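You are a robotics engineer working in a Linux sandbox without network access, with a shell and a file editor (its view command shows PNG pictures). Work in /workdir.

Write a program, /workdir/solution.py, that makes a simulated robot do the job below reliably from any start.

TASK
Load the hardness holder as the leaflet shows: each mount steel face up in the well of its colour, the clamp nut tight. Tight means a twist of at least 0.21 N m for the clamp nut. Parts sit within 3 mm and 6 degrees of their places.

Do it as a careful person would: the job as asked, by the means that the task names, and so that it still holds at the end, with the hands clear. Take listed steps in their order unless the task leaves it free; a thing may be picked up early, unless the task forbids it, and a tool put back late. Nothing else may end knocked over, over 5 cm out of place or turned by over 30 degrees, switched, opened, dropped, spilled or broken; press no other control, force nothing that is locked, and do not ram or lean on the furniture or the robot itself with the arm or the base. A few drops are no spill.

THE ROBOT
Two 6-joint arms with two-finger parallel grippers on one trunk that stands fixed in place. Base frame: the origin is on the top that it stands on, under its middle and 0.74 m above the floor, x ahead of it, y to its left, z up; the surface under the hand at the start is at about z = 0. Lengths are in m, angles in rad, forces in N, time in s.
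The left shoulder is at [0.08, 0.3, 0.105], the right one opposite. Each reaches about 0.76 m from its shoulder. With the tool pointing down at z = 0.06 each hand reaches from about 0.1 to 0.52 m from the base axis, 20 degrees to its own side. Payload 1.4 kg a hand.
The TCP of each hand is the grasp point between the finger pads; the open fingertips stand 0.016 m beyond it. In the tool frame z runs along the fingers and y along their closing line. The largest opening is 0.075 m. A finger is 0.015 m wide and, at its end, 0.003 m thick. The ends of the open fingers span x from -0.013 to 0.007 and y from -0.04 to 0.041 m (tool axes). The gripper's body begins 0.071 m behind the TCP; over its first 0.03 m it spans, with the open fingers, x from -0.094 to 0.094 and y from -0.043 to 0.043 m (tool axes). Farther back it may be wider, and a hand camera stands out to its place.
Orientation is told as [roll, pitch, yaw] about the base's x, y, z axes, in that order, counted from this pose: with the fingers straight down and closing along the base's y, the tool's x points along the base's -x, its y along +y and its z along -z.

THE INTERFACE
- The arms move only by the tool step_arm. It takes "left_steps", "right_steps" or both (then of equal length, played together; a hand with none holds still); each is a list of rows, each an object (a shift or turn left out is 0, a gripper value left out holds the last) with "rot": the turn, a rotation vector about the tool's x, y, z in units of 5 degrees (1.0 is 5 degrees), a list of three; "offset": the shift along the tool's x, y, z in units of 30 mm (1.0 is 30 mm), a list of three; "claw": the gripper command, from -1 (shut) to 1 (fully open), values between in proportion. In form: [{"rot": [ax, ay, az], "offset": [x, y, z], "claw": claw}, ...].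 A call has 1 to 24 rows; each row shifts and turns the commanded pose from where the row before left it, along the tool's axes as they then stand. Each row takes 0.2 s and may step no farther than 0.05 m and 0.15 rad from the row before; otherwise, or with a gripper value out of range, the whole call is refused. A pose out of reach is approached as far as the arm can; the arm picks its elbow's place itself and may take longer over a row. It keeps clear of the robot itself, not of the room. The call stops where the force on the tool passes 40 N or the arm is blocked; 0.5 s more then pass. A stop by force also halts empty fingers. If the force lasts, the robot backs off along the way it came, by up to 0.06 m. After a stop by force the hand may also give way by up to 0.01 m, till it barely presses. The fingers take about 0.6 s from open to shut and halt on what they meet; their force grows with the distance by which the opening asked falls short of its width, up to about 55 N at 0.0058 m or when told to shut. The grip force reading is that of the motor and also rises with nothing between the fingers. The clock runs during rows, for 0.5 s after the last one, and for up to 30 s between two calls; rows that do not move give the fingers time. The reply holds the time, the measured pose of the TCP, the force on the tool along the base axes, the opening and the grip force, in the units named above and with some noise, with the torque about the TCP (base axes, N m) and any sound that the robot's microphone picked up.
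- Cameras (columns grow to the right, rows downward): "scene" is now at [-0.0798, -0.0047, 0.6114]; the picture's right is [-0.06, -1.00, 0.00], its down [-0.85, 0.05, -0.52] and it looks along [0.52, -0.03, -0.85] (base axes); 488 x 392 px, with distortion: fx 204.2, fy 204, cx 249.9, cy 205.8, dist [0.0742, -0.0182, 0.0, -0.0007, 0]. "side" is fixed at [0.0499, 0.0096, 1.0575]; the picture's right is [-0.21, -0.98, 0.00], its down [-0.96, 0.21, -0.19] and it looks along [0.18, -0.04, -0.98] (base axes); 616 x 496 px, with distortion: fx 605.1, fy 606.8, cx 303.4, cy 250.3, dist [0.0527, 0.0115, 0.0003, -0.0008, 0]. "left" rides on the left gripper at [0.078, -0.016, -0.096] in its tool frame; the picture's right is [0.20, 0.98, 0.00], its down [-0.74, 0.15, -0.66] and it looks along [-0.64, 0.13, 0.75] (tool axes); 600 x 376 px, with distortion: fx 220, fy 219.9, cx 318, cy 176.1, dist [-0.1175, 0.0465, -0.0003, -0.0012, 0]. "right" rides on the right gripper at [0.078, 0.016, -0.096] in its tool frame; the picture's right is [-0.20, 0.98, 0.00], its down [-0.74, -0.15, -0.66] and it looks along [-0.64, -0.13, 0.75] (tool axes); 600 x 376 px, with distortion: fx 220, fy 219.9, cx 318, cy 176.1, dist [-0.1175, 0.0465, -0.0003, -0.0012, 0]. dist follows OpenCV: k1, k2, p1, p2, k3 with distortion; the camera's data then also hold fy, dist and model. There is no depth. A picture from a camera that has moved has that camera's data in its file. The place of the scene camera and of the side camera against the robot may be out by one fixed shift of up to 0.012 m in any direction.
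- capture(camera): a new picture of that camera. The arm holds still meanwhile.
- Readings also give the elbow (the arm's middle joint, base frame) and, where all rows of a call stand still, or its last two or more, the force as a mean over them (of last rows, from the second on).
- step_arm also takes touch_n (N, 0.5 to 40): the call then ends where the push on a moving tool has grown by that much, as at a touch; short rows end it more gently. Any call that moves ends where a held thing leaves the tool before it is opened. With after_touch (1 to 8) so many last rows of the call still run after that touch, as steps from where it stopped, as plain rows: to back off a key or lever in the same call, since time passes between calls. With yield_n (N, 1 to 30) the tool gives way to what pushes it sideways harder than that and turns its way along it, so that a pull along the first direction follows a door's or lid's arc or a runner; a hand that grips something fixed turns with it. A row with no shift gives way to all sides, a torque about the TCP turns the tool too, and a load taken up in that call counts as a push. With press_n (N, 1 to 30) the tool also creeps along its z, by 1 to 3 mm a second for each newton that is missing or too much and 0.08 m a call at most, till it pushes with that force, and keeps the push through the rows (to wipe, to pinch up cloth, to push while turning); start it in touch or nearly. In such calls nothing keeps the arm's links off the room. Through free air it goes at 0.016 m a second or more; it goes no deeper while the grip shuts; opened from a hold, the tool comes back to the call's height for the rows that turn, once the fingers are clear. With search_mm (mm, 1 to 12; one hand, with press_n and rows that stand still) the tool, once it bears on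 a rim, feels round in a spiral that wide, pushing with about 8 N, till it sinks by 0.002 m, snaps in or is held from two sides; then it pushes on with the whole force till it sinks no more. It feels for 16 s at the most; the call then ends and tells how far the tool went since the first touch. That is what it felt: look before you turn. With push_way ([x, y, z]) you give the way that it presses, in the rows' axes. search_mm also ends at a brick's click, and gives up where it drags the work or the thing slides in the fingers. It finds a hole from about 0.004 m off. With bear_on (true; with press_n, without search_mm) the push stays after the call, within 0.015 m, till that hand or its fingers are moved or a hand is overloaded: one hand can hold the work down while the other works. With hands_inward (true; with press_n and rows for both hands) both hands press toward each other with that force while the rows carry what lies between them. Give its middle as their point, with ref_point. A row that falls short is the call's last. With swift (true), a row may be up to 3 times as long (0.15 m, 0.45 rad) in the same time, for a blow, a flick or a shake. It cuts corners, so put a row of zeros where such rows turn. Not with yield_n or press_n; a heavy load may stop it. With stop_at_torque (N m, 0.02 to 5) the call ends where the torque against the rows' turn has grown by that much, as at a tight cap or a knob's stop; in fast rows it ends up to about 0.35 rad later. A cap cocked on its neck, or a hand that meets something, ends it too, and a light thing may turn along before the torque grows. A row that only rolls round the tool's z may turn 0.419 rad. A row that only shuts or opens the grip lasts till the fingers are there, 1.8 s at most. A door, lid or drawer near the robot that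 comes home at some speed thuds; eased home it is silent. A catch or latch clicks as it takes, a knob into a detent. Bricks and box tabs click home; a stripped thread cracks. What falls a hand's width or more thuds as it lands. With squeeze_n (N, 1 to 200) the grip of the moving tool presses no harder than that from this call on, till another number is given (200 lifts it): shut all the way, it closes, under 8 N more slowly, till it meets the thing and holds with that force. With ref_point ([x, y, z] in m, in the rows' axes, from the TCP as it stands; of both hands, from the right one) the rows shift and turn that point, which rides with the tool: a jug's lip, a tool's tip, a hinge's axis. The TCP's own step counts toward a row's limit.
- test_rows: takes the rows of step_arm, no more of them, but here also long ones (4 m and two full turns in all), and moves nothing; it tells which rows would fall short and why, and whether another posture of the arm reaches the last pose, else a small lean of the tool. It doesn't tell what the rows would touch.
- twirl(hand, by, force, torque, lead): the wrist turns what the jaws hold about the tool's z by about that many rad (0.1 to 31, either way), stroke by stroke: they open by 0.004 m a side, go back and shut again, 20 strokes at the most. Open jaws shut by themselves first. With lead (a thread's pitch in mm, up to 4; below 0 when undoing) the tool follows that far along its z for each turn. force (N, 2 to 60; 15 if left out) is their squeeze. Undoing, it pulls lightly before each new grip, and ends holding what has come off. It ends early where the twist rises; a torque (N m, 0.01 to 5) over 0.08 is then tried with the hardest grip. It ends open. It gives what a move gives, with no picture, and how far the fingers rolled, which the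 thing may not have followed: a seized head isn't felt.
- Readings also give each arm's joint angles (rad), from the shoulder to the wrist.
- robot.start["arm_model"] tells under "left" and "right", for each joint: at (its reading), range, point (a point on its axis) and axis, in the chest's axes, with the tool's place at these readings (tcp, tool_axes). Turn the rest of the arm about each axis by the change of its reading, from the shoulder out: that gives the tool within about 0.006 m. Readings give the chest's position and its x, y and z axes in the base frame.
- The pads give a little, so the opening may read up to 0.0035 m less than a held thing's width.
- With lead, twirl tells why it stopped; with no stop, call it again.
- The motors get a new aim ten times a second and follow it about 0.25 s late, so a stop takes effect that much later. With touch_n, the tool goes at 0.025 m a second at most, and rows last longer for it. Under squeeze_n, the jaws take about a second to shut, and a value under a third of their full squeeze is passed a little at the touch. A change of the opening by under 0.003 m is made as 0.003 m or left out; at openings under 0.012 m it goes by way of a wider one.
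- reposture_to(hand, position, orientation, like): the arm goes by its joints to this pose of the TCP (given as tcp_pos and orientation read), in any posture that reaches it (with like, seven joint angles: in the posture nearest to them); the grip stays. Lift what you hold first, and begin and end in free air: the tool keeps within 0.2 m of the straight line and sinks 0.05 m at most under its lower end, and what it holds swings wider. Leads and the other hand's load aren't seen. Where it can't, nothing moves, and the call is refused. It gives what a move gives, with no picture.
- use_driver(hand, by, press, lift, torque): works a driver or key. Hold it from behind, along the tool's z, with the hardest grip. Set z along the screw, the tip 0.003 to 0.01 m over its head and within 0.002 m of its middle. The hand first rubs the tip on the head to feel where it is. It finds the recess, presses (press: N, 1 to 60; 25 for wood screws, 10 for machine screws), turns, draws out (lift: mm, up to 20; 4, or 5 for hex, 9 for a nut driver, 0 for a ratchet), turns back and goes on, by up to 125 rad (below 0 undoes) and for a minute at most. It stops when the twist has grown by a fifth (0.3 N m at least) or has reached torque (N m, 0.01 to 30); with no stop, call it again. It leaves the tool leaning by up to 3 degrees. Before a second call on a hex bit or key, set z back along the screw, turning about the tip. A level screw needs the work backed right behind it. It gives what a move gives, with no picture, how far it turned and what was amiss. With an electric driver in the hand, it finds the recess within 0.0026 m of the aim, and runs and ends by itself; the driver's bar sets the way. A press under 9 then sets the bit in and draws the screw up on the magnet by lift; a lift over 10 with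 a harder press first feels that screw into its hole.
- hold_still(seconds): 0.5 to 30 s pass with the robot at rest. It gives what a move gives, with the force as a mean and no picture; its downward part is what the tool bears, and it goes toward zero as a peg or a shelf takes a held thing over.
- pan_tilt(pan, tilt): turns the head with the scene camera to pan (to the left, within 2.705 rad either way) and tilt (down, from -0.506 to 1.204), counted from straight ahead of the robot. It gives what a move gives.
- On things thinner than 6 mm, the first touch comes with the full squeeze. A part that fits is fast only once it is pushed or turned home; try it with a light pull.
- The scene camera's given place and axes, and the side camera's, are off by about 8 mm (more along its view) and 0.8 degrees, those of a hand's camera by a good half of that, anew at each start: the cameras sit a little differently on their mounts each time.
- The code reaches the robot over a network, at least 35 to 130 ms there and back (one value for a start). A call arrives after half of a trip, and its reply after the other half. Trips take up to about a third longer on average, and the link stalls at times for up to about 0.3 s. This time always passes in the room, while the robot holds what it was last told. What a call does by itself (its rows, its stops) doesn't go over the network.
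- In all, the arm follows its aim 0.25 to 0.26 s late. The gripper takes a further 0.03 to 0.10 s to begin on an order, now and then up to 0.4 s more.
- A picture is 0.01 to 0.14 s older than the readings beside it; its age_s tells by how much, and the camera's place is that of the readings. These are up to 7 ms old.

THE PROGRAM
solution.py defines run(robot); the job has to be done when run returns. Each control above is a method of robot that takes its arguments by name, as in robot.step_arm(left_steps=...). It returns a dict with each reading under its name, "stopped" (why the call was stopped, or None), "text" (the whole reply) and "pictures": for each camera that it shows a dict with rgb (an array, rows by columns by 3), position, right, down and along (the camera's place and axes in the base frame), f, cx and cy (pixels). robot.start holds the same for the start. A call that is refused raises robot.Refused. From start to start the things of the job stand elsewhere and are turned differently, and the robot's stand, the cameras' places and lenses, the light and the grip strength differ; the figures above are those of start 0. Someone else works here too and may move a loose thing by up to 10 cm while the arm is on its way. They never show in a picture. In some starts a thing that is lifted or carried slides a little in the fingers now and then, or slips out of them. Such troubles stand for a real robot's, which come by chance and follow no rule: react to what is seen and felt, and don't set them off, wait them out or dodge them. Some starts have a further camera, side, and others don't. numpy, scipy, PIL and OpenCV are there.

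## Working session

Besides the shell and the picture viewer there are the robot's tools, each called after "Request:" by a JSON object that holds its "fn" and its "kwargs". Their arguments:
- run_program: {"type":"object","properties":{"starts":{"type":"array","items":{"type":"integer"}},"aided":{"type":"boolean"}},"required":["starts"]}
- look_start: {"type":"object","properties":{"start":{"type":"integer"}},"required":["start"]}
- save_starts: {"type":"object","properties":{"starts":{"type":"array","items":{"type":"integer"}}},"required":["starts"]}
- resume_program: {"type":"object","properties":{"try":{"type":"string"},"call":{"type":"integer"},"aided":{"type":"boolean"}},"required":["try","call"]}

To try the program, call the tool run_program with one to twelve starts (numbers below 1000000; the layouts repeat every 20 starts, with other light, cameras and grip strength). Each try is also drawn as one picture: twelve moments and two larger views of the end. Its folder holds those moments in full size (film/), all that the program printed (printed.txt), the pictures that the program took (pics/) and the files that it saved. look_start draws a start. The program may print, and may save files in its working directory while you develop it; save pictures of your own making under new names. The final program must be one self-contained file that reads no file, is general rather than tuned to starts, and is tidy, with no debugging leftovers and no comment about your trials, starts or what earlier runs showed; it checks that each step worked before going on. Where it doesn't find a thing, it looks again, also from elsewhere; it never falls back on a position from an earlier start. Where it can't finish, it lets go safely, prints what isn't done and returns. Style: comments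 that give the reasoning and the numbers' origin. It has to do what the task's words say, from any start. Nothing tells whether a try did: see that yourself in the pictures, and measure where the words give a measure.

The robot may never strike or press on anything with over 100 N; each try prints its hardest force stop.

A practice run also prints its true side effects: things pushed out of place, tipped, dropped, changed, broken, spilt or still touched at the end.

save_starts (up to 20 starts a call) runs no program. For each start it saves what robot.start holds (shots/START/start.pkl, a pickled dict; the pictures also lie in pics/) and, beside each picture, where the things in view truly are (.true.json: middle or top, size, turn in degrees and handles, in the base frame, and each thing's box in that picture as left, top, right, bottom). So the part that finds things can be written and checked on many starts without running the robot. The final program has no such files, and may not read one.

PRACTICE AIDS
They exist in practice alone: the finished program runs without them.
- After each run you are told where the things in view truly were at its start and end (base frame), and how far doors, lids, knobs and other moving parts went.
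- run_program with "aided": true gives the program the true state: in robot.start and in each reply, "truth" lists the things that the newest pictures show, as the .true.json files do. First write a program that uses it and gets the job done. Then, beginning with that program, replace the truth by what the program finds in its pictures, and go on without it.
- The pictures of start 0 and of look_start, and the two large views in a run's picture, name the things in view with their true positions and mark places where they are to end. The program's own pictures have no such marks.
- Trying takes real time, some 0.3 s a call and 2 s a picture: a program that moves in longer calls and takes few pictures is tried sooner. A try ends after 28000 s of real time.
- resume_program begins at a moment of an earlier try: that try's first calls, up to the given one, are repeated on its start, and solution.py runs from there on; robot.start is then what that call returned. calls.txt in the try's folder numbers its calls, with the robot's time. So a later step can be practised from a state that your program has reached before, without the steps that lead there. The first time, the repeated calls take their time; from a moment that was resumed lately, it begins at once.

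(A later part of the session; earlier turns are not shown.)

```bash
cd /workdir && cat src/g_plan.py src/e_track.py
```

```text
# ------------------------------------------------------------------------------------------------
# Choosing where to look from, how to grip and where to set down
# ------------------------------------------------------------------------------------------------

# How far below a part's top it is pinched. The fingertips reach 5 mm further, and have to stay
# above the plate when the part is in its seat.
PINCH_DEPTH = {'mount': .004, 'pin': .007, 'cover': .006, 'washer': 0., 'nut': .005}
# A part that is let go on its rim falls flat if it leans less than atan(width / height), which is
# 56 degrees for a mount and 19 for a pin. These limits (rad) keep well inside that.
SAFE_LEAN = {'mount': .6, 'pin': .15, 'cover': .08, 'washer': .3, 'nut': .5}
YAWS = np.radians(np.arange(0, 360, 15))
PITCHES = np.radians(np.arange(-40, 49, 8))
# A pitched hand has less of the part in its pads, and sees less well how it holds it.
PITCH_COST = 5
# Tool axes with a level closing line, by pitch and yaw.
ATTITUDES = turn(2, YAWS) @ turn(1, PITCHES)[:, None] @ DOWN
HOVER = .03
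RELAY_COST = 2.5        # what one more pick and place is worth, against awkward poses


def shortfall(value, least, enough):
    """A cost that is 0 from `enough` on, 1 at `least`, and infinite below that."""
    return np.where(value < least, np.inf, (np.maximum(enough - value, 0) / (enough - least)) ** 2)


def pose_costs(arm, p, R, gap, but):
    """How awkward tool poses are, for the joints and for what stands around."""
    q, margin = arm.solve(p, R)
    cost = 2 * shortfall(np.minimum(margin, arm.solve(p + HOVER * UP, R)[1]), .03, .25)
    fine = np.isfinite(cost)
    if fine.any():
        fingers, rest, clutter = arm.clearances(q[fine], gap, but)
        # The robot's own body is known only to 12 mm; the robot itself has the last word on that.
        cost[fine] += (3 * shortfall(fingers, .0005, .008) + 2 * shortfall(rest, .003, .025)
                       + 6 * shortfall(clutter, -.08, .01)
                       + 5 * shortfall(arm.own_clearance(q[fine]), -.012, .03))
    return cost


def viewpoint(arm, target, distance, wanted=-UP, tried=()):
    """Cost, posture and line of sight for a look at the target, as near the wanted way as can be.

    Lines of sight that were tried before are avoided.
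    """
    yaw, pitch, aside, scale = (grid.ravel() for grid in np.meshgrid(
        YAWS, np.radians(range(-30, 31, 10)), (-.5, 0, .5), (.8, 1, 1.2)))
    R = turn(2, yaw) @ turn(1, pitch) @ DOWN
    # These rays are drawn well above the fingertips in the picture.
    ray = apply(R @ arm.camera_axes, unit(np.c_[aside, 0 * aside - .4, 0 * aside + 1]))
    p = target - distance * scale[:, None] * ray - R @ arm.camera_place
    q, margin = arm.solve(p, R)
    cost = (shortfall(margin, 0, .1) + 6 * (1 - ray @ wanted) + .3 * np.abs(q - arm.q).max(1)
            + np.abs(aside) + 2 * np.abs(scale - 1) + shortfall(p[:, 2], .07, .08))
    for way in tried:
        cost += 3 * shortfall(np.linalg.norm(ray - way, axis=1), 0, .6)
    likely = cost.argsort()[:400]
    fingers, rest, clutter = arm.clearances(q[likely], WIDEST, [arm.held])
    room = np.min([fingers, rest, arm.own_clearance(q[likely])], 0)
    cost = cost[likely] + shortfall(room, .02, .04) + shortfall(clutter, -.02, .02)
    best = likely[cost.argmin()]
    return cost.min(), q[best], ray[best]


def opening(part):
    return 2 * part.radius + (.02 if part.kind == 'pin' else .014)


def grip_pose(part, p, R, yaw, pitch):
    """Tool poses that close squarely across a part's axis, about along the level line at `yaw`."""
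    closing = turn(2, yaw)[..., 1]
    closing = unit(closing - (closing @ R[:, 2])[..., None] * R[:, 2])
    up = unit(UP - closing[..., 2:] * closing)
    tool = np.stack([np.cross(closing, up), closing, up], -1) @ turn(1, pitch) @ DOWN
    # Near the top of a standing part, near the +z end of a lying pin, else in the middle.
    end = (abs(R[2, 2]) > .5 or part.kind == 'pin') * (1 if R[2, 2] > -.5 else -1)
    place = p + end * R[:, 2] * (part.height / 2 - PINCH_DEPTH[part.kind]) - tool @ PINCH
    # On a low part the pinch moves up a little, so that the fingertips clear the ground.
    tips = gripper_points(opening(part))[0]
    tips = place[..., None, :] + tips[tips[:, 2] > 0] @ transposed(tool)
    lack = np.clip(.0015 - (tips[..., 2] - ground(tips)).min(-1), 0, .004)
    return place + lack[..., None] * UP, tool


def grips(arm, part, yaws=None, pitches=PITCHES):
    """The ways to take a part where it is: cost, yaw, pitch, and the part's pose in the tool."""
    p, R = part.p, part.R
    if yaws is None:
        yaws = (YAWS if abs(R[2, 2]) > .5 else YAWS[::12]) + np.arctan2(R[1, 2], R[0, 2])
    yaw, pitch = (grid.ravel() for grid in np.meshgrid(yaws, pitches))
    place, tool = grip_pose(part, p, R, yaw, pitch)
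    cost = (pose_costs(arm, place, tool, opening(part), [part]) + PITCH_COST * pitch ** 2
            + shortfall(-np.abs(tool[:, 2, 1]), -.45, 0))
    order = cost.argsort()[:np.isfinite(cost).sum()]
    back = transposed(tool[order])
    return cost[order], yaw[order], pitch[order], apply(back, p - place[order]), back @ R


def standing_costs(arm, part, p, gap):
    """Costs, by pitch and yaw, of having the hand on the part while it stands upright at p."""
    place, tool = grip_pose(part, p, np.eye(3), *np.meshgrid(YAWS, PITCHES))
    return pose_costs(arm, place, tool, gap, [part]) + PITCH_COST * PITCHES[:, None] ** 2


class Seat:
    """Where a part belongs: its middle, the turns that it may have, and the arms that may do it.

    `rim` is the height at which its underside meets the seat, and `play` how well it must be aimed.
    """

    def __init__(self, part, xy, floor, rim, play, yaws, arms):
        self.p = np.array([xy[0], xy[1], floor + part.height / 2])
        self.floor, self.rim, self.play = floor, rim, play
        self.yaws, self.arms = np.array(yaws), arms
        # The hand can spin the nut only about its own axis, so that has to be upright.
        self.slant_cost = 300 if part.kind == 'nut' else PITCH_COST


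class Move:
    """One pick and place: the arm, the grip's yaw and pitch, and the part's pose at the end."""

    def __init__(self, cost=np.inf, arm=None, yaw=0., pitch=0., p=None, R=None, final=False):
        self.cost, self.arm, self.yaw, self.pitch = cost, arm, yaw, pitch
        self.p, self.R, self.final = p, R, final


def cheapest(moves):
    return min(moves, key=lambda move: move.cost, default=Move())


def direct_move(arm, part, ways, seat):
    """The best of these grips for taking the part straight to its seat."""
    cost, yaw, pitch, held_p, held_R = ways
    R = turn(2, seat.yaws)
    tool = R @ transposed(held_R)[:, None]
    # Part and fingers may end 2 mm high; the part then drops that far when it is let go.
    place = seat.p + .002 * UP - apply(tool, held_p[:, None])
    # A slanting tool is less sure in place, and sees the seat less well.
    cost = cost[:, None] + seat.slant_cost * tilt(tool @ DOWN) ** 2
    over = place + (seat.rim - seat.floor) * UP
    cost = cost + 2 * shortfall(arm.solve(over, tool)[1], .03, .15)
    # Only the likeliest are worth the test for clearance.
    likely = np.unravel_index(cost.ravel().argsort()[:min(np.isfinite(cost).sum(), 400)], cost.shape)
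    if not len(likely[0]):
        return Move()
    cost = cost[likely] + pose_costs(arm, place[likely], tool[likely], 2 * part.radius + .006, [part])
    grip, end = (index[cost.argmin()] for index in likely)
    return Move(cost.min(), arm, yaw[grip], pitch[grip], seat.p, R[end], True)


class Relays:
    """Free spots on the board for setting a part down, and the cost of going on from each."""

    def __init__(self, world, arms, part, seat):
        self.part, width = part, part.solids[0][1]
        spots = np.mgrid[-.055:.14:.035, -.29:.3:.03, 0:1].reshape(3, -1).T + BOARD[4] * UP
        room = np.min([np.linalg.norm((spots - centre)[:, :2], axis=1) - radius
                       for centre, _, radius, _ in world.cylinders([part])], 0)
        spots = spots[(room > width + .018) & inside(BOARD, spots, -min(width + .015, .06))
                      & ~inside(PLATE, spots, width + .008)]
        self.spots = spots[np.abs(spots[:, 1]).argsort()[:40]]
        self.standing = {arm: np.array([standing_costs(arm, part, spot + part.height / 2 * UP,
                                                       opening(part)) for spot in self.spots])
                         .reshape(-1, *ATTITUDES.shape[:2]) for arm in arms}
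        # From a standing part, by its turn: the hand keeps its pitch and its yaw on the part.
        self.upright = np.full((len(self.spots), len(YAWS)), np.inf)
        for arm in seat.arms if seat else ():
            there = (standing_costs(arm, part, seat.p + .002 * UP, 2 * part.radius + .006)
                     + seat.slant_cost * PITCHES[:, None] ** 2)
            there = np.min([np.roll(there, -step, 1) for step in yaw_steps(seat.yaws)], 0)
            self.upright = np.minimum(self.upright, np.stack(
                [(self.standing[arm] + np.roll(there, step, 1)).min((1, 2))
                 for step in range(len(YAWS))], 1))
        if not seat:
            self.upright[:] = 0
        # From a lying part, by where its top points: the hand has to come leaning over that end.
        best = np.min(list(self.standing.values()), 0)
        self.lying = 2 * RELAY_COST + 5 + np.minimum(
            best[:, -3:].min(1), np.roll(best[:, :2].min(1), len(YAWS) // 2, 1))

    def move(self, arm, ways):
        """The best of these grips for a move to one of the spots, counting what is then left."""
        part, (cost, yaw, pitch, held_p, held_R) = self.part, (values[:120] for values in ways)
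        R = ATTITUDES @ held_R[:, None, None]
        lean, safe = tilt(R), SAFE_LEAN[part.kind]
        heading = yaw_steps(np.arctan2(R[..., 1, 2], R[..., 0, 2]))
        onward = self.upright[:, yaw_steps(spin(R))] + 5 * shortfall(-lean, -safe, 0) ** 2
        if part.kind in ('mount', 'pin'):       # on its side a mount is steady within 33 degrees
            onward = np.minimum(onward, self.lying[:, heading]
                                + 3 * shortfall(-np.abs(lean - np.pi / 2), -.4, 0))
        total = RELAY_COST + cost[:, None, None] + self.standing[arm][:, None] + onward
        likely = total.ravel().argsort()[:min(np.isfinite(total).sum(), 60)]
        if not len(likely):
            return Move()
        spot, grip, *attitude = np.unravel_index(likely, total.shape)
        tool, R = ATTITUDES[tuple(attitude)], R[(grip, *attitude)]
        p = self.spots[spot] + part.rise(R)[:, None] * UP
        # The table was for an upright part held as usual; this is the pose as it will truly be.
        total = total.ravel()[likely] + np.maximum(0, pose_costs(
            arm, p + .001 * UP - apply(tool, held_p[grip]), tool, opening(part), [part])
            - self.standing[arm][(spot, *attitude)])
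        best = total.argmin()
        return Move(total[best], arm, yaw[grip[best]], pitch[grip[best]], p[best], R[best])


def yaw_steps(angles):
    return np.round(angles / YAWS[1]).astype(int) % len(YAWS)


def plan(world, arms, part, seat, ways):
    """The best next move for a part, given each arm's ways to grip it. No seat: just aside."""
    ways = {arm: way for arm, way in ways.items() if len(way[0])}
    moves = [direct_move(arm, part, way, seat) for arm, way in ways.items()
             if seat and arm in seat.arms and (part.kind != 'mount' or part.steel == 'seen')
             and not part.ill_held]
    if ways and cheapest(moves).cost > RELAY_COST + min(way[0][0] for way in ways.values()) + 1:
        relays = Relays(world, arms, part, seat)
        moves += [relays.move(arm, way) for arm, way in ways.items()]
    return cheapest(moves)


# ------------------------------------------------------------------------------------------------
# Measuring a part in a picture
# ------------------------------------------------------------------------------------------------

SHIFTS = np.mgrid[-5:6, -5:6, 0:1].reshape(3, -1).T * .0016


def outline(part, eye):
    """The part's visible edges in its own frame, for an eye given in that frame."""
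    middle, radius, height = part.solids[0]
    eye, half = eye - middle * UP, height / 2
    bearing, aside = np.arctan2(eye[1], eye[0]), np.hypot(eye[0], eye[1])
    # The side faces the eye within `spread` of its bearing.
    spread = np.arccos(min(radius / max(aside, 1e-6), 1))
    count = 12 if radius < .01 else 28
    edges = []
    if part.kind == 'cover':
        top = middle + half
        far = bearing + np.linspace(spread, 2 * np.pi - spread, 70)[1:-1]
        near = bearing + np.linspace(-1.4, 1.4, 10)
        edges = [arc([0, 0, top], COVER_RADIUS, far),
                 arc([0, 0, middle - half], COVER_RADIUS,
                     bearing + spread * np.linspace(-.9, .9, int(spread / .08))),
                 arc([0, 0, part.height / 2], BORE, near)]
        edges += [arc(well * [1, 1, 0] + top * UP, WINDOW, near) for well in WELLS.values()]
        edges += [circle([x, 0, top], PIN_HOLE, 16) for x in (-PIN_CIRCLE, PIN_CIRCLE)]
        return np.vstack(edges)
    for end in (1, -1):
        # The rims are chamfered by 0.5 mm.
        centre, rim = [0, 0, end * (half - .0002)], radius - .0001
        if end * eye[2] > half:
            edges.append(circle(centre, rim, count))
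        else:
            edges.append(arc(centre, rim, bearing + spread * np.linspace(-.9, .9, count // 2)))
    # Seen from along the axis, the sides shrink to nothing.
    sides = int(height * aside / np.linalg.norm(eye) / .0025)
    for angle in (bearing - spread, bearing + spread)[:2 * (sides > 1)]:
        foot = radius * np.array([np.cos(angle), np.sin(angle), 0])
        edges.append(line(foot - half * UP, foot + half * UP, sides, ends=(.12, .88)))
    return moved(np.vstack(edges), middle * UP, np.eye(3))


def refit(view, world, part, pose, shifts, turns, reaches=(4, 3, 2, 2)):
    """Fit the part near a pose. It may move by about these shifts (m) and turns (rad)."""
    p, R = pose
    shifts, turns = np.reshape(shifts, (-1, 3)), np.reshape(turns, (-1, 3))
    edges = outline(part, R.T @ (view.p - p))

    def pose_at(z):
        return p + z[:len(shifts)] @ shifts, rotation(z[len(shifts):] @ turns) @ R

    # So small a move hardly changes what is hidden.
    free = ~world.hidden(view.p, moved(edges, p, R)[:, :3], [part])
    fit = Fit(view, lambda z: moved(edges, *pose_at(z)), len(shifts) + len(turns), reaches,
              lambda points: view.shows(points) & free)
    fit.p, fit.R = pose_at(fit.z)
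    return fit


def best_shift(view, part, p, R, shifts):
    """Try the outline at all these shifts: the best merit (0 to 1) and the place that has it."""
    edges = moved(outline(part, R.T @ (view.p - p)), p, R)
    edges = edges[view.shows(edges[:, :3])]
    if len(edges) < 12:
        return 0., p
    pixels, normals = view.normals(edges)
    pixels = pixels + (view.project(p + shifts) - view.project(p))[:, None]
    step = normals * max(1, .001 * view.focal[0] / np.linalg.norm(p - view.p))
    across, along = (np.linalg.norm(view.sample(pixels + way) - view.sample(pixels - way), axis=-1)
                     for way in (step, step[:, ::-1] * [-1, 1]))
    merit = ((across - along) / (across + 20)).mean(1)
    return merit.max(), p + shifts[merit.argmax()]


def facing(view, p, R):
    """The part's axes, turned over if need be so that z is the end that faces the camera."""
    return R if (view.p - p) @ R[:, 2] > 0 else R @ DOWN


def face_marks(view, part, p, R):
    """Read the end face z of a part: is there a mount's steel on it, or a bore?

    The steel is a bolt cut lengthwise: a T, 19 mm long, with a head of 17 by 5 mm and a shank 9 mm
    wide. Gives the shares of the face's colour variance that a T and that a bore explain, and the
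    axes turned so that x runs from the T's head to its end. None if the face is not in view.
    """
    grid = np.mgrid[-.0125:.0126:.0005, -.0125:.0126:.0005].reshape(2, -1).T
    grid = grid[np.linalg.norm(grid, axis=1) < .0128]
    points = p + np.c_[grid, np.full(len(grid), part.height / 2)] @ R.T
    seen = view.shows(points)
    if seen.mean() < .7 or unit(view.p - p) @ R[:, 2] < .3:
        return None
    grid, colours = grid[seen], view.sample(view.project(points[seen])[None])[0]
    colours = colours - colours.mean(0)
    angles = np.radians(np.arange(360))
    along = np.outer(np.cos(angles), grid[:, 0]) + np.outer(np.sin(angles), grid[:, 1])
    across = np.abs(np.outer(np.cos(angles), grid[:, 1]) - np.outer(np.sin(angles), grid[:, 0]))
    depth = np.maximum(np.minimum(.0095 - np.abs(along), .0045 - across),
                       np.minimum(.0025 - np.abs(along + .007), .0085 - across))
    shape = np.tanh(np.vstack([depth, .005 - np.linalg.norm(grid, axis=1)]) / .0008)
    shape = unit(shape - shape.mean(1, keepdims=True))
    # A floor of 2 grey levels keeps the grain of a plain face from counting as a pattern.
    share = ((shape @ colours) ** 2).sum(1) / ((colours ** 2).sum() + 4 * colours.size)
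    return share[:-1].max(), share[-1], R @ turn(2, angles[share[:-1].argmax()])


def adopt(view, part, p, R):
    """Take over a measured pose. An outline tells nothing of spin or ends, so these are kept."""
    if part.kind != 'cover' and part.p is not None:
        axis = part.R.T @ R[:, 2]
        R = part.R @ tipped_to(axis if axis[2] > 0 else -axis)
    part.p, part.R = p, R if part.kind == 'mount' or R[2, 2] > -.5 else R @ DOWN
    marks = face_marks(view, part, p, facing(view, p, R)) if part.kind == 'mount' else None
    # The steel is a mirror: what it reflects can spoil its shape, so only clear readings count.
    if marks and marks[0] > (.6 if part.steel == 'seen' else .4):
        change = rotation_vector(part.R.T @ marks[2])
        # A reading scatters by 2 degrees; one that agrees with those before is averaged in.
        share = .4 if part.steel == 'seen' and np.linalg.norm(change) < .1 else 1
        part.R, part.steel = part.R @ rotation(share * change), 'seen'


def measure_grip(view, arm):
    """Measure how the held part sits in the fingers. False if its outline is not to be found."""
    part, (p, R) = arm.held, arm.pose()

    def fitted(start):
        # The pads fix the part sideways, but it may slide on them and swivel between them.
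        return refit(view, arm.world, part, start, np.diag([.001, .0007, .001]) @ R.T,
                     np.diag([.01, .03, .03 * (part.kind == 'cover')]) @ R.T)

    fit = fitted((part.p, part.R))
    if fit.support < .6:
        pivot = p + R @ PINCH
        swivels = [rotation(angle * R[:, 1]) for angle in np.arange(-.5, .51, .1)]
        starts = [best_shift(view, part, pivot + swivel @ (part.p - pivot), swivel @ part.R,
                             SHIFTS[:, [0, 2, 1]] @ R.T) + (swivel @ part.R,) for swivel in swivels]
        slid = fitted(max(starts, key=lambda start: start[0])[1:])
        fit = slid if slid.support > fit.support + .15 else fit
    arm.last_fit = fit  #D
    if fit.support < .35:
        return False
    # The glint on a rim feigns up to 3 degrees of swivel, so less than 4 is not believed. The
    # lower end, which is what has to be aimed, is seen directly and stays as fitted.
    if part.kind != 'cover' and fit.R[:, 2] @ part.R[:, 2] > np.cos(.07):
        fit.p, fit.R = fit.p + part.height / 2 * (part.R - fit.R)[:, 2], part.R
    adopt(view, part, fit.p, fit.R)
    arm.grip = R.T @ (part.p - p), R.T @ part.R
    return True
```

```bash
cd /workdir && cat src/f_find.py src/b_vision.py; cat e10.py e11.py; cat res.py
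```

```text
# ------------------------------------------------------------------------------------------------
# Finding parts
# ------------------------------------------------------------------------------------------------

# Each colour's range of hue (degrees), and the way in log RGB that it differs from board and table.
HUES = {'green': (125, 165), 'blue': (200, 235), 'red': (-12, 12), 'yellow': (41, 62),
        'brass': (29, 58)}
STANDS_OUT = {'green': (-1, 1, 0), 'blue': (-1, 0, 1), 'red': (1, -1, 0), 'yellow': (.5, .5, -1),
              'brass': (.5, .5, -1), 'white': (0, .5, .5), 'black': (-.5, -.5, 0)}
# Where parts can be, as a box: the board and 12 cm around it, but not behind the leaflet's foot.
BENCH = (-.21, -.45, .19, .45)


def has_colour(colours, name):
    """How well (0 to 1) colours have a part's hue, or its want of one. Glare pales them a lot."""
    hsv = cv2.cvtColor(colours.reshape(1, -1, 3), cv2.COLOR_RGB2HSV).reshape(colours.shape)
    hue, saturation = hsv[..., 0], hsv[..., 1]
    if name not in HUES:
        return np.clip((.36 - saturation) / .1, 0, 1)
    low, high = HUES[name]
    beyond = np.abs(wrap(hue - (low + high) / 2, 360)) - (high - low) / 2
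    return np.clip(1 - beyond / 5, 0, 1) * np.clip((saturation - .12) / .1, 0, 1)


def standing_out(colours, name):
    return np.log(colours + 8) @ np.float32(STANDS_OUT[name])


def blobs(view, part, count=4):
    """Places where a patch of the part's size and colour stands out on most sides."""
    pitch, (_, radius, height) = .002, part.solids[0]
    points, image = view.plan_view(BENCH[:2], BENCH[2:], BOARD[4] + .7 * height, pitch)
    seen = view.shows(points) & (np.linalg.norm(points - view.p, axis=-1) < .42)
    image = cv2.GaussianBlur(image, (0, 0), 1)
    level, own = standing_out(image, part.colour), has_colour(image, part.colour)
    total = sides = 0
    for way in circle([0, 0, 0], 1 / pitch, 16)[:, :2]:
        inner, outer = (tuple(np.round(way * r).astype(int)) for r in (radius - .004, radius + .008))
        both = np.roll(seen, inner, (0, 1)) & np.roll(seen, outer, (0, 1))
        contrast = np.roll(level, inner, (0, 1)) - np.roll(level, outer, (0, 1))
        total = total + both * np.roll(own, inner, (0, 1)) * np.clip(contrast / .25, -1, 1)
        sides = sides + both
    merit = cv2.GaussianBlur(total / np.maximum(sides, 12), (0, 0), 1.5)
    peaks = (merit == cv2.dilate(merit, np.ones((11, 11)))) & (merit > .35)
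    return points[peaks][merit[peaks].argsort()[::-1][:count]]


def resting_poses(view, part, spot):
    """The poses in which the part could rest on the line of sight to a spot, with their odds."""
    headings = np.radians(np.arange(0, 360, 20))
    if part.kind == 'cover':
        attitudes = turn(2, np.radians(np.arange(0, 180, 5)))
    else:
        leans = (.4, .6, np.pi / 2) if part.kind != 'pin' else (1.3, np.pi / 2)
        attitudes = [np.eye(3)] + [turn(2, heading) @ turn(1, lean) for lean in leans
                                   for heading in headings]
    stand = STANDS[2]
    p = view.p + (spot - view.p) * (stand[3] + part.height / 2 - view.p[2]) / (spot[2] - view.p[2])
    if part.kind == 'washer' and np.linalg.norm(p[:2] - stand[:2]) < .015:
        yield p, np.eye(3), 1.
        return
    for R, level in itertools.product(attitudes, (0, BOARD[4], PLATE[4], FLOOR)):
        p = view.p + (spot - view.p) * (level + part.rise(R) - view.p[2]) / (spot[2] - view.p[2])
        # What is under the part and at its two ends; the place is still unsure by some mm.
        reach = np.hypot(part.radius, part.height / 2) * unit(R[:, 2] * [1, 1, 0])
        under = ground(p + .007 * np.array([[1, 1, 0], [-1, 1, 0], [1, -1, 0], [-1, -1, 0]]))
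        if level == FLOOR:
            if R[2, 2] == 1 and part.kind == 'mount' and any(
                    np.linalg.norm((p - well)[:2]) < .007 for well in WELLS.values()):
                yield p, R, 1.
        elif R[2, 2] == 1:
            if level == under.max():
                yield p, R, 1.
        elif R[2, 2] < .01:
            if level in under:
                yield p, R, .9
        elif level == ground(p + reach):
            # A part leans only on something: mostly a step, seldom cloth or another part.
            yield p, R, .95 if ground(p - reach) > level else .75


def match(view, world, part, spot):
    """The resting pose near a spot whose outline fits the picture best, as a Fit, or None."""
    tries = []
    for p, R, odds in resting_poses(view, part, spot):
        merit, p = best_shift(view, part, p, R, SHIFTS)
        tries.append((odds * merit, p, R, odds))
    tries.sort(key=lambda entry: -entry[0])
    fits = []
    for _, p, R, odds in tries[:2] + [entry for entry in tries[2:] if entry[2][2, 2] == 1][:1]:
        turns = np.diag([.02, .02, .05]) if part.kind == 'cover' else .1 * np.eye(3) * (odds < 1)
        for reaches in ((3, 2), (2, 2)):
            fit = refit(view, world, part, (p, R), np.diag([.002, .002, .0003 + .001 * (odds < 1)]),
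                        turns[turns.any(1)], reaches)
            p, R = fit.p, fit.R
        fit.score = odds * fit.support * min(fit.in_view / .7, 1)
        fits.append(fit)
    return max(fits, key=lambda fit: fit.score, default=None)


def likeness(view, world, part, p, R):
    """How well (0 to 1) what is seen there suits the part, all round its outline and on its face."""
    middle, radius, height = part.solids[0]
    rims = moved(np.vstack([circle([0, 0, middle + end * height / 2], radius, 40)
                            for end in (1, -1)]), p, R)[:, :3]
    hull = cv2.convexHull(view.project(rims).astype(np.float32), returnPoints=False).ravel()
    hull = rims[np.r_[hull, hull[0]]]
    run = np.r_[0, np.linalg.norm(np.diff(view.project(hull), axis=0), axis=1).cumsum()]
    points = np.stack([np.interp(np.arange(32) / 32 * run[-1], run, c) for c in hull.T], 1)
    # The colours 2 px, or 1.3 mm if that is more, to either side of the silhouette.
    pixels = view.project(points)
    out = unit(np.roll(pixels, -1, 0) - np.roll(pixels, 1, 0))[:, ::-1] * [1, -1]
    step = out * max(2, .0013 * view.focal[0] / np.linalg.norm(p - view.p))
    inner, outer = view.sample(pixels + np.array([-step, step]))
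    seen = view.shows(points) & ~world.hidden(view.p, points, [part])
    contrast = standing_out(inner, part.colour) - standing_out(outer, part.colour)
    suits = (seen * has_colour(inner, part.colour) * np.clip(contrast / .12, 0, 1)).sum() \
        / max(seen.sum(), 20)
    # Black mount and nut, and yellow mount and washer, differ mainly in what is on their faces.
    if part.kind in ('mount', 'washer', 'nut'):
        marks = face_marks(view, part, p, facing(view, p, R))
        lead = (marks[0] - marks[1]) * (1 if part.kind == 'mount' else -1) if marks else 0
        suits *= np.clip(.9 + lead, .4, 1)
    return suits


def sight(view, world, part, spot):
    """Match the part near a spot and score the result, from 0 to 1. None if nothing fits."""
    fit = match(view, world, part, spot)
    if fit:
        fit.score *= likeness(view, world, part, fit.p, fit.R)
        fit.view, fit.like = view, (part.kind, part.colour)
    return fit


def track(view, world, part):
    """Measure a part that is known to within some mm. It need not be in full view."""
    p, R = best_shift(view, part, part.p, part.R, SHIFTS)[1], part.R
    upright = abs(R[2, 2]) > .995
    turns = np.diag([0, 0, .03] if upright else [.04 * (abs(R[2, 2]) > .1)] * 2 + [.04])
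    # Away from the holder the camera's height is unsure, and the part's size has to tell it.
    shifts = np.diag([.002, .002, .0004 if view.trusted and upright else .002])
    for reaches in ((3, 2), (2, 2)):
        fit = refit(view, world, part, (p, R), shifts, turns[turns.any(1)], reaches)
        p, R = fit.p, fit.R
    return fit.support > .55 and fit.used > 14 and likeness(view, world, part, p, R) > .2 and fit


def in_plain_view(view, world, part):
    """Whether the part could not be missed in this picture, if it is where it is thought to be."""
    _, radius, height = part.solids[0]
    rim = circle(part.p + height / 4 * UP, radius, 12)[:, :3]
    return (np.linalg.norm(part.p - view.p) < .36 and unit(view.p - part.p)[2] > .55
            and (view.shows(rim, 8) & ~world.hidden(view.p, rim, [part])).mean() > .8)


def accounted_for(world, fit):
    """Whether a sighting is only another, known part seen again, or was found to be nothing."""
    beyond = fit.p + .03 * unit(fit.p - fit.view.p)
    for part in world.parts:
        for middle, radius, height in part.solids if part.p is not None else ():
            if behind_cylinder(fit.view.p, beyond[None], part.p + middle * part.R[:, 2],
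                               part.R[:, 2], radius + .003, height + .004)[0]:
                return True
    return any(like == fit.like and np.linalg.norm(fit.p - p) < .012 for like, p in world.mirages)


def assign(world, sightings, least):
    """Give the sightings that score at least so much to the missing parts, the best first."""
    for fit in sorted(sightings, key=lambda fit: -fit.score):
        for part in world.missing():
            if fit.score >= least and fit.like == (part.kind, part.colour) \
                    and not accounted_for(world, fit):
                adopt(fit.view, part, fit.p, fit.R)
                part.quality = 0.


def observe(view, world, parts):
    """Measure these parts anew where the picture shows them; forget those that are gone.

    Gives the sightings of whatever parts are then missing. The clear ones are taken at once.
    """
    for part in parts:
        if part.p is None or not in_plain_view(view, world, part):
            continue
        fit = sight(view, world, part, part.p)
        score = fit.score if fit else 0.
        quality = score * (1 if view.trusted else .8) / np.linalg.norm(part.p - view.p)
        if score > .4:
            part.doubts = 0
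            if quality > part.quality:
                adopt(view, part, fit.p, fit.R)
                part.quality = quality
        elif score < .25:
            # Glare can hide a part from one place, but hardly from two.
            part.doubts += 1
            if part.doubts > 1:
                part.forget()
    sightings = []
    for part in {(part.kind, part.colour): part for part in world.missing()}.values():
        for fit in filter(None, (sight(view, world, part, spot) for spot in blobs(view, part))):
            # The plate is full of round things in the parts' colours, and parts seldom lie on it.
            fit.score *= .55 if inside(PLATE, fit.p) else 1
            sightings.append(fit)
    assign(world, sightings, .7)
    return sightings


# ------------------------------------------------------------------------------------------------
# Fitting known edges to pictures
# ------------------------------------------------------------------------------------------------
# An edge model is an array of rows: point (3), tangent (3), and the colour step (3) that is met on
# crossing from the tangent's left to its right as the camera sees it. A step of zero means "any".

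ANY = (0, 0, 0)


def arc(centre, radius, angles, step=ANY):
    c, s = np.cos(angles), np.sin(angles)
    return np.c_[centre + radius * np.c_[c, s, 0 * c], -s, c, 0 * c, np.tile(step, (len(c), 1))]


def circle(centre, radius, count, step=ANY):
    return arc(centre, radius, np.arange(count) * 2 * np.pi / count, step)


def line(a, b, count, step=ANY, ends=(.05, .95)):
    along = np.subtract(b, a)
    return np.c_[a + np.linspace(*ends, count)[:, None] * along,
                 np.tile([*unit(along), *step], (count, 1))]


def moved(edges, p, R):
    return np.c_[edges[:, :3] @ R.T + p, edges[:, 3:6] @ R.T, edges[:, 6:]]


class View:
    """A picture with its lens, its camera's pose (p, R) and a mask of what the gripper hides."""

    def __init__(self, picture):
        self.image = cv2.GaussianBlur(picture['rgb'].astype(np.float32), (0, 0), .7)
        self.size = np.array(self.image.shape[1::-1])
        self.focal = np.array([picture['f'], picture.get('fy', picture['f'])], float)
        self.centre = np.array([picture['cx'], picture['cy']], float)
        self.dist = np.array(picture.get('dist', np.zeros(5)), float)
        self.p = np.array(picture['position'], float)
        axes = np.array([picture['right'], picture['down'], picture['along']]).T
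        self.R = Rotation.from_matrix(axes).as_matrix()
        self.mask = np.zeros(self.image.shape[:2], np.uint8)

    def project(self, points):
        local = (points - self.p) @ self.R
        xy = np.clip(local[..., :2] / np.maximum(local[..., 2:], 1e-3), -3, 3)
        x, y = xy[..., 0], xy[..., 1]
        k1, k2, p1, p2, k3 = self.dist
        r2 = x * x + y * y
        radial = 1 + r2 * (k1 + r2 * (k2 + r2 * k3))
        return self.centre + self.focal * np.stack(
            [x * radial + 2 * p1 * x * y + p2 * (r2 + 2 * x * x),
             y * radial + p1 * (r2 + 2 * y * y) + 2 * p2 * x * y], -1)

    def sample(self, pixels, image=None):
        pixels = np.clip(pixels, -9, 9999).astype(np.float32)
        return cv2.remap(self.image if image is None else image, pixels[..., 0], pixels[..., 1],
                         cv2.INTER_LINEAR, borderMode=cv2.BORDER_REPLICATE)

    def shows(self, points, border=3):
        """Which points lie in the picture and not behind the gripper."""
        pixels = self.project(points)
        inside = ((pixels > border) & (pixels < self.size - 1 - border)).all(-1)
        inside &= (points - self.p) @ self.R[:, 2] > .02
        column, row = np.moveaxis(np.clip(pixels + .5, 0, self.size - 1).astype(int), -1, 0)
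        return inside & (self.mask[row, column] == 0)

    def normals(self, edges):
        pixels = self.project(edges[:, :3])
        along = unit(self.project(edges[:, :3] + 1e-4 * edges[:, 3:6]) - pixels)
        return pixels, np.c_[-along[:, 1], along[:, 0]]

    def plan_view(self, low, high, z, pitch):
        """The picture redrawn on the level plane z: the grid's points and their colours."""
        x, y = np.meshgrid(*[np.arange(a, b, pitch) for a, b in zip(low, high)], indexing='ij')
        points = np.stack([x, y, np.full(x.shape, z)], -1)
        return points, self.sample(self.project(points))

    def find_edges(self, pixels, normals, steps, reach):
        """Offset (px) along each normal to the likeliest edge within reach, and its strength."""
        offsets = np.arange(-reach - 1, reach + 1.01, .5)
        strips = self.sample(pixels[:, None] + offsets[:, None] * normals[:, None])
        change = strips[:, 2:] - strips[:, :-2]
        slope = np.where(steps.any(1)[:, None], np.einsum('ijk,ik->ij', change, unit(steps)),
                         np.linalg.norm(change, axis=2))
        before, here, after = slope[:, :-2], slope[:, 1:-1], slope[:, 2:]
        offsets = offsets[2:-2]
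        merit = ((here >= before) & (here > after) & (here > 0)) * np.sqrt(np.abs(here)) \
            * np.exp(-.5 * (offsets / reach) ** 2)
        best = np.arange(len(pixels)), merit.argmax(1)
        a, b, c = before[best], here[best], after[best]
        peak = offsets[best[1]] + .25 * np.clip((a - c) / (a - 2 * b + c - 1e-6), -1, 1)
        return peak, np.where(merit.max(1) > 0, b, 0)


class Fit:
    """Robust Gauss-Newton fit of an edge model to a picture.

    model(z) gives the edges for parameters z, which are scaled to a unit normal prior; it may move
    the view's camera as well. usable(points) tells which points can be seen. The search narrows
    through the given reaches (px). Afterwards `support` is the share of usable points that lie on
    an edge, and the camera stands where model(self.z) puts it.
    """

    def __init__(self, view, model, count, reaches, usable=None, start=None):
        self.z = np.zeros(count) if start is None else start
        self.information, self.support, self.used = np.eye(count), 0., 0
        for reach in reaches:
            edges = model(self.z)
            seen = (usable or view.shows)(edges[:, :3])
            self.used, self.in_view = seen.sum(), seen.mean()
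            if self.used < 6:
                self.support = 0.
                return
            pixels, normals = view.normals(edges[seen])
            offset, strength = view.find_edges(pixels, normals, edges[seen, 6:], reach)
            J = np.stack([((view.project(model(self.z + 1e-3 * e)[seen, :3]) - pixels)
                           * normals).sum(1) * 1e3 for e in np.eye(count)], 1)
            # Picture grain makes steps of up to about 3 grey levels a pixel; 10 is a clear edge.
            trust = (strength > 3) * strength ** 2 / (strength ** 2 + 100)
            change = np.zeros(count)
            for scale in reach * np.array([.6, .4, .25, .25]):
                miss = offset - J @ change
                weight = trust / (1 + (miss / scale) ** 2) ** 2
                self.information = J.T @ (J * weight[:, None]) + np.eye(count)
                change += np.linalg.solve(self.information,
                                          J.T @ (weight * miss) - change - self.z)
            self.z = self.z + change
            self.support = np.mean(np.exp(-.5 * ((offset - J @ change) / .8) ** 2)
                                   * np.clip((strength - 2) / 5, 0, 1))
        model(self.z)


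def nut_truth():
    t = [t for t in TAP.truth if 'nut' in t['name']]
    return str(t and (t[0]["centre"], t[0]["yaw"], t[0]["tilt"]))
def stroke_poses(arm, z):
    yaws = np.arange(-40, 41) * .12
    q0 = arm.solve(np.array([0, 0, z]), DOWN)[0]
    yaws = yaws - q0[5]
    q, margin = arm.solve(np.zeros((81, 3)) + [0, 0, z], turn(2, yaws) @ DOWN)
    ok = (margin > .12) & (np.abs(yaws + q0[5]) < 3) & (arm.own_clearance(q) > .02)
    return yaws[ok][::-1]
def screw_on(self, part, seat):
    arm = self.arm
    z = arm.pose()[0][2]; yaws = stroke_poses(arm, z); print(np.degrees(yaws[[0, -1]]), len(yaws))
    now = spin(arm.pose()[1] @ DOWN); now = yaws.mean() + wrap(now - yaws.mean())
    arm.held = None; z = z - .002
    for k in range(16):
        ys = yaws[yaws < now - .05] if k == 0 else yaws[1:]
        if not len(ys): ys = np.array([now])
        zs = z - .0015 * (ys[0] - ys) / (2 * np.pi)
        q = arm.solve(np.c_[0 * zs, 0 * zs, zs], turn(2, ys) @ DOWN)[0]
        stop = None
        for part_q in np.array_split(q, 3):
            if not len(part_q): continue
            try: arm.follow(part_q, free=False, rest=0, **({}))
            except Interrupted as why: stop = why; break
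            print('   ', TAP.n, 'lag', (arm.aim - arm.q) * 1e3, 'F', arm.force, 'T', arm.torque * 100, 'p', arm.pose()[0] * 1e3, nut_truth(), 'gap %.1f' % (arm.gap * 1e3), arm.reply[arm.hand + '_grip_force'])
        if stop: print(stop); break
        arm.set_fingers(.05)
        z = zs[-1]
        q = arm.solve(np.zeros((len(yaws), 3)) + [0, 0, z], turn(2, yaws[::-1]) @ DOWN)[0]
        arm.follow(q[::2][1:].tolist() and np.vstack([q[2::2], q[-1:]]))
        v = arm.look()
        fit = refit(v, self.world, part, (np.array([0, 0, part.p[2]]), np.eye(3)), np.diag([.0005, .0005, .002]), np.zeros((0, 3)))
        part.p = fit.p * [0, 0, 1]
        note('STATE', k, fit.p * 1e3, '%.2f' % fit.support, arm, arm.pose()[0] * 1e3, nut_truth(), 'clock', TAP.clock)
        z = part.p[2] + .003 + .011
        arm.set_fingers(0, squeeze_n=12); arm.send([{}] * 3)
    arm.set_fingers(.05)
    part.seated = True
def job_run(self):
    self.set_up(); screw_on(self, self.world.nut, None)
Job.run = job_run
def nut_truth():
    t = [t for t in TAP.truth if 'nut' in t['name']]
    return str(t and (t[0]["centre"][2], t[0]["yaw"], t[0]["tilt"]))
def job_run(self):
    self.set_up(); arm = self.arm
    def show(tag):
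        r = arm.reply
        print(tag, TAP.n, 'lag', (arm.aim - arm.q) * 1e3, 'q5 %.1f' % (arm.q[5] * 1e3), 'F', arm.force, 'T', arm.torque * 100, nut_truth(), 'gap %.1f' % (arm.gap * 1e3), r[arm.hand + '_grip_force'], r['stopped'], [l for l in r['text'].split('\n') if 'sound' in l or 'mean t' in l])
    p, R = arm.pose()
    # free air: friction of the wrist
    yaw = spin(R @ DOWN)
    for k in range(3):
        yaw -= .03; arm.follow([arm.solve(p, turn(2, yaw) @ DOWN)[0]], free=False, rest=3); show('free')
    print(arm.reply['text'])
    arm.set_fingers(0, squeeze_n=50); arm.send([{}] * 4); show('shut')
    for k in range(40):
        rows = [{'rot': [0, 0, np.degrees(.015) / 5]}] + [{}] * 3
        arm.aim = inverse(*[f for f in (chain(arm.aim)[0], chain(arm.aim)[1] @ turn(2, .015))])[0]
        try: arm.send(rows)
        except Interrupted as e: print(e)
        show('turn')
        if abs(arm.torque[2]) > .55: break
    arm.set_fingers(.05); show('open')
Job.run = job_run
"""res.py RUN N [extra dev file]: build solution.py that resumes from the state saved at call N"""
import sys,pickle,base64,zlib,os,numpy as np
run,N=sys.argv[1],int(sys.argv[2])
if os.path.exists(f'runs/{run}/state_{N}.pkl'):
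    st=pickle.load(open(f'runs/{run}/state_{N}.pkl','rb'));L=pickle.load(open(f'runs/{run}/log.pkl','rb'))
    H=[np.array(t['centre'])*[1,1,0] for t in L[0][1]['truth'] if t['name']=='holder base'][0]
else:
    H,S=pickle.load(open(f'runs/{run}/states.pkl','rb'));st=pickle.loads(S[N])
st.update(n=N,H=H)
open('dev_res.py','w').write("STATE = '%s'\n"%base64.b64encode(zlib.compress(pickle.dumps(st))).decode()+(open(sys.argv[3]).read() if len(sys.argv)>3 else ''))
os.system('./build.sh dev_res.py')
```

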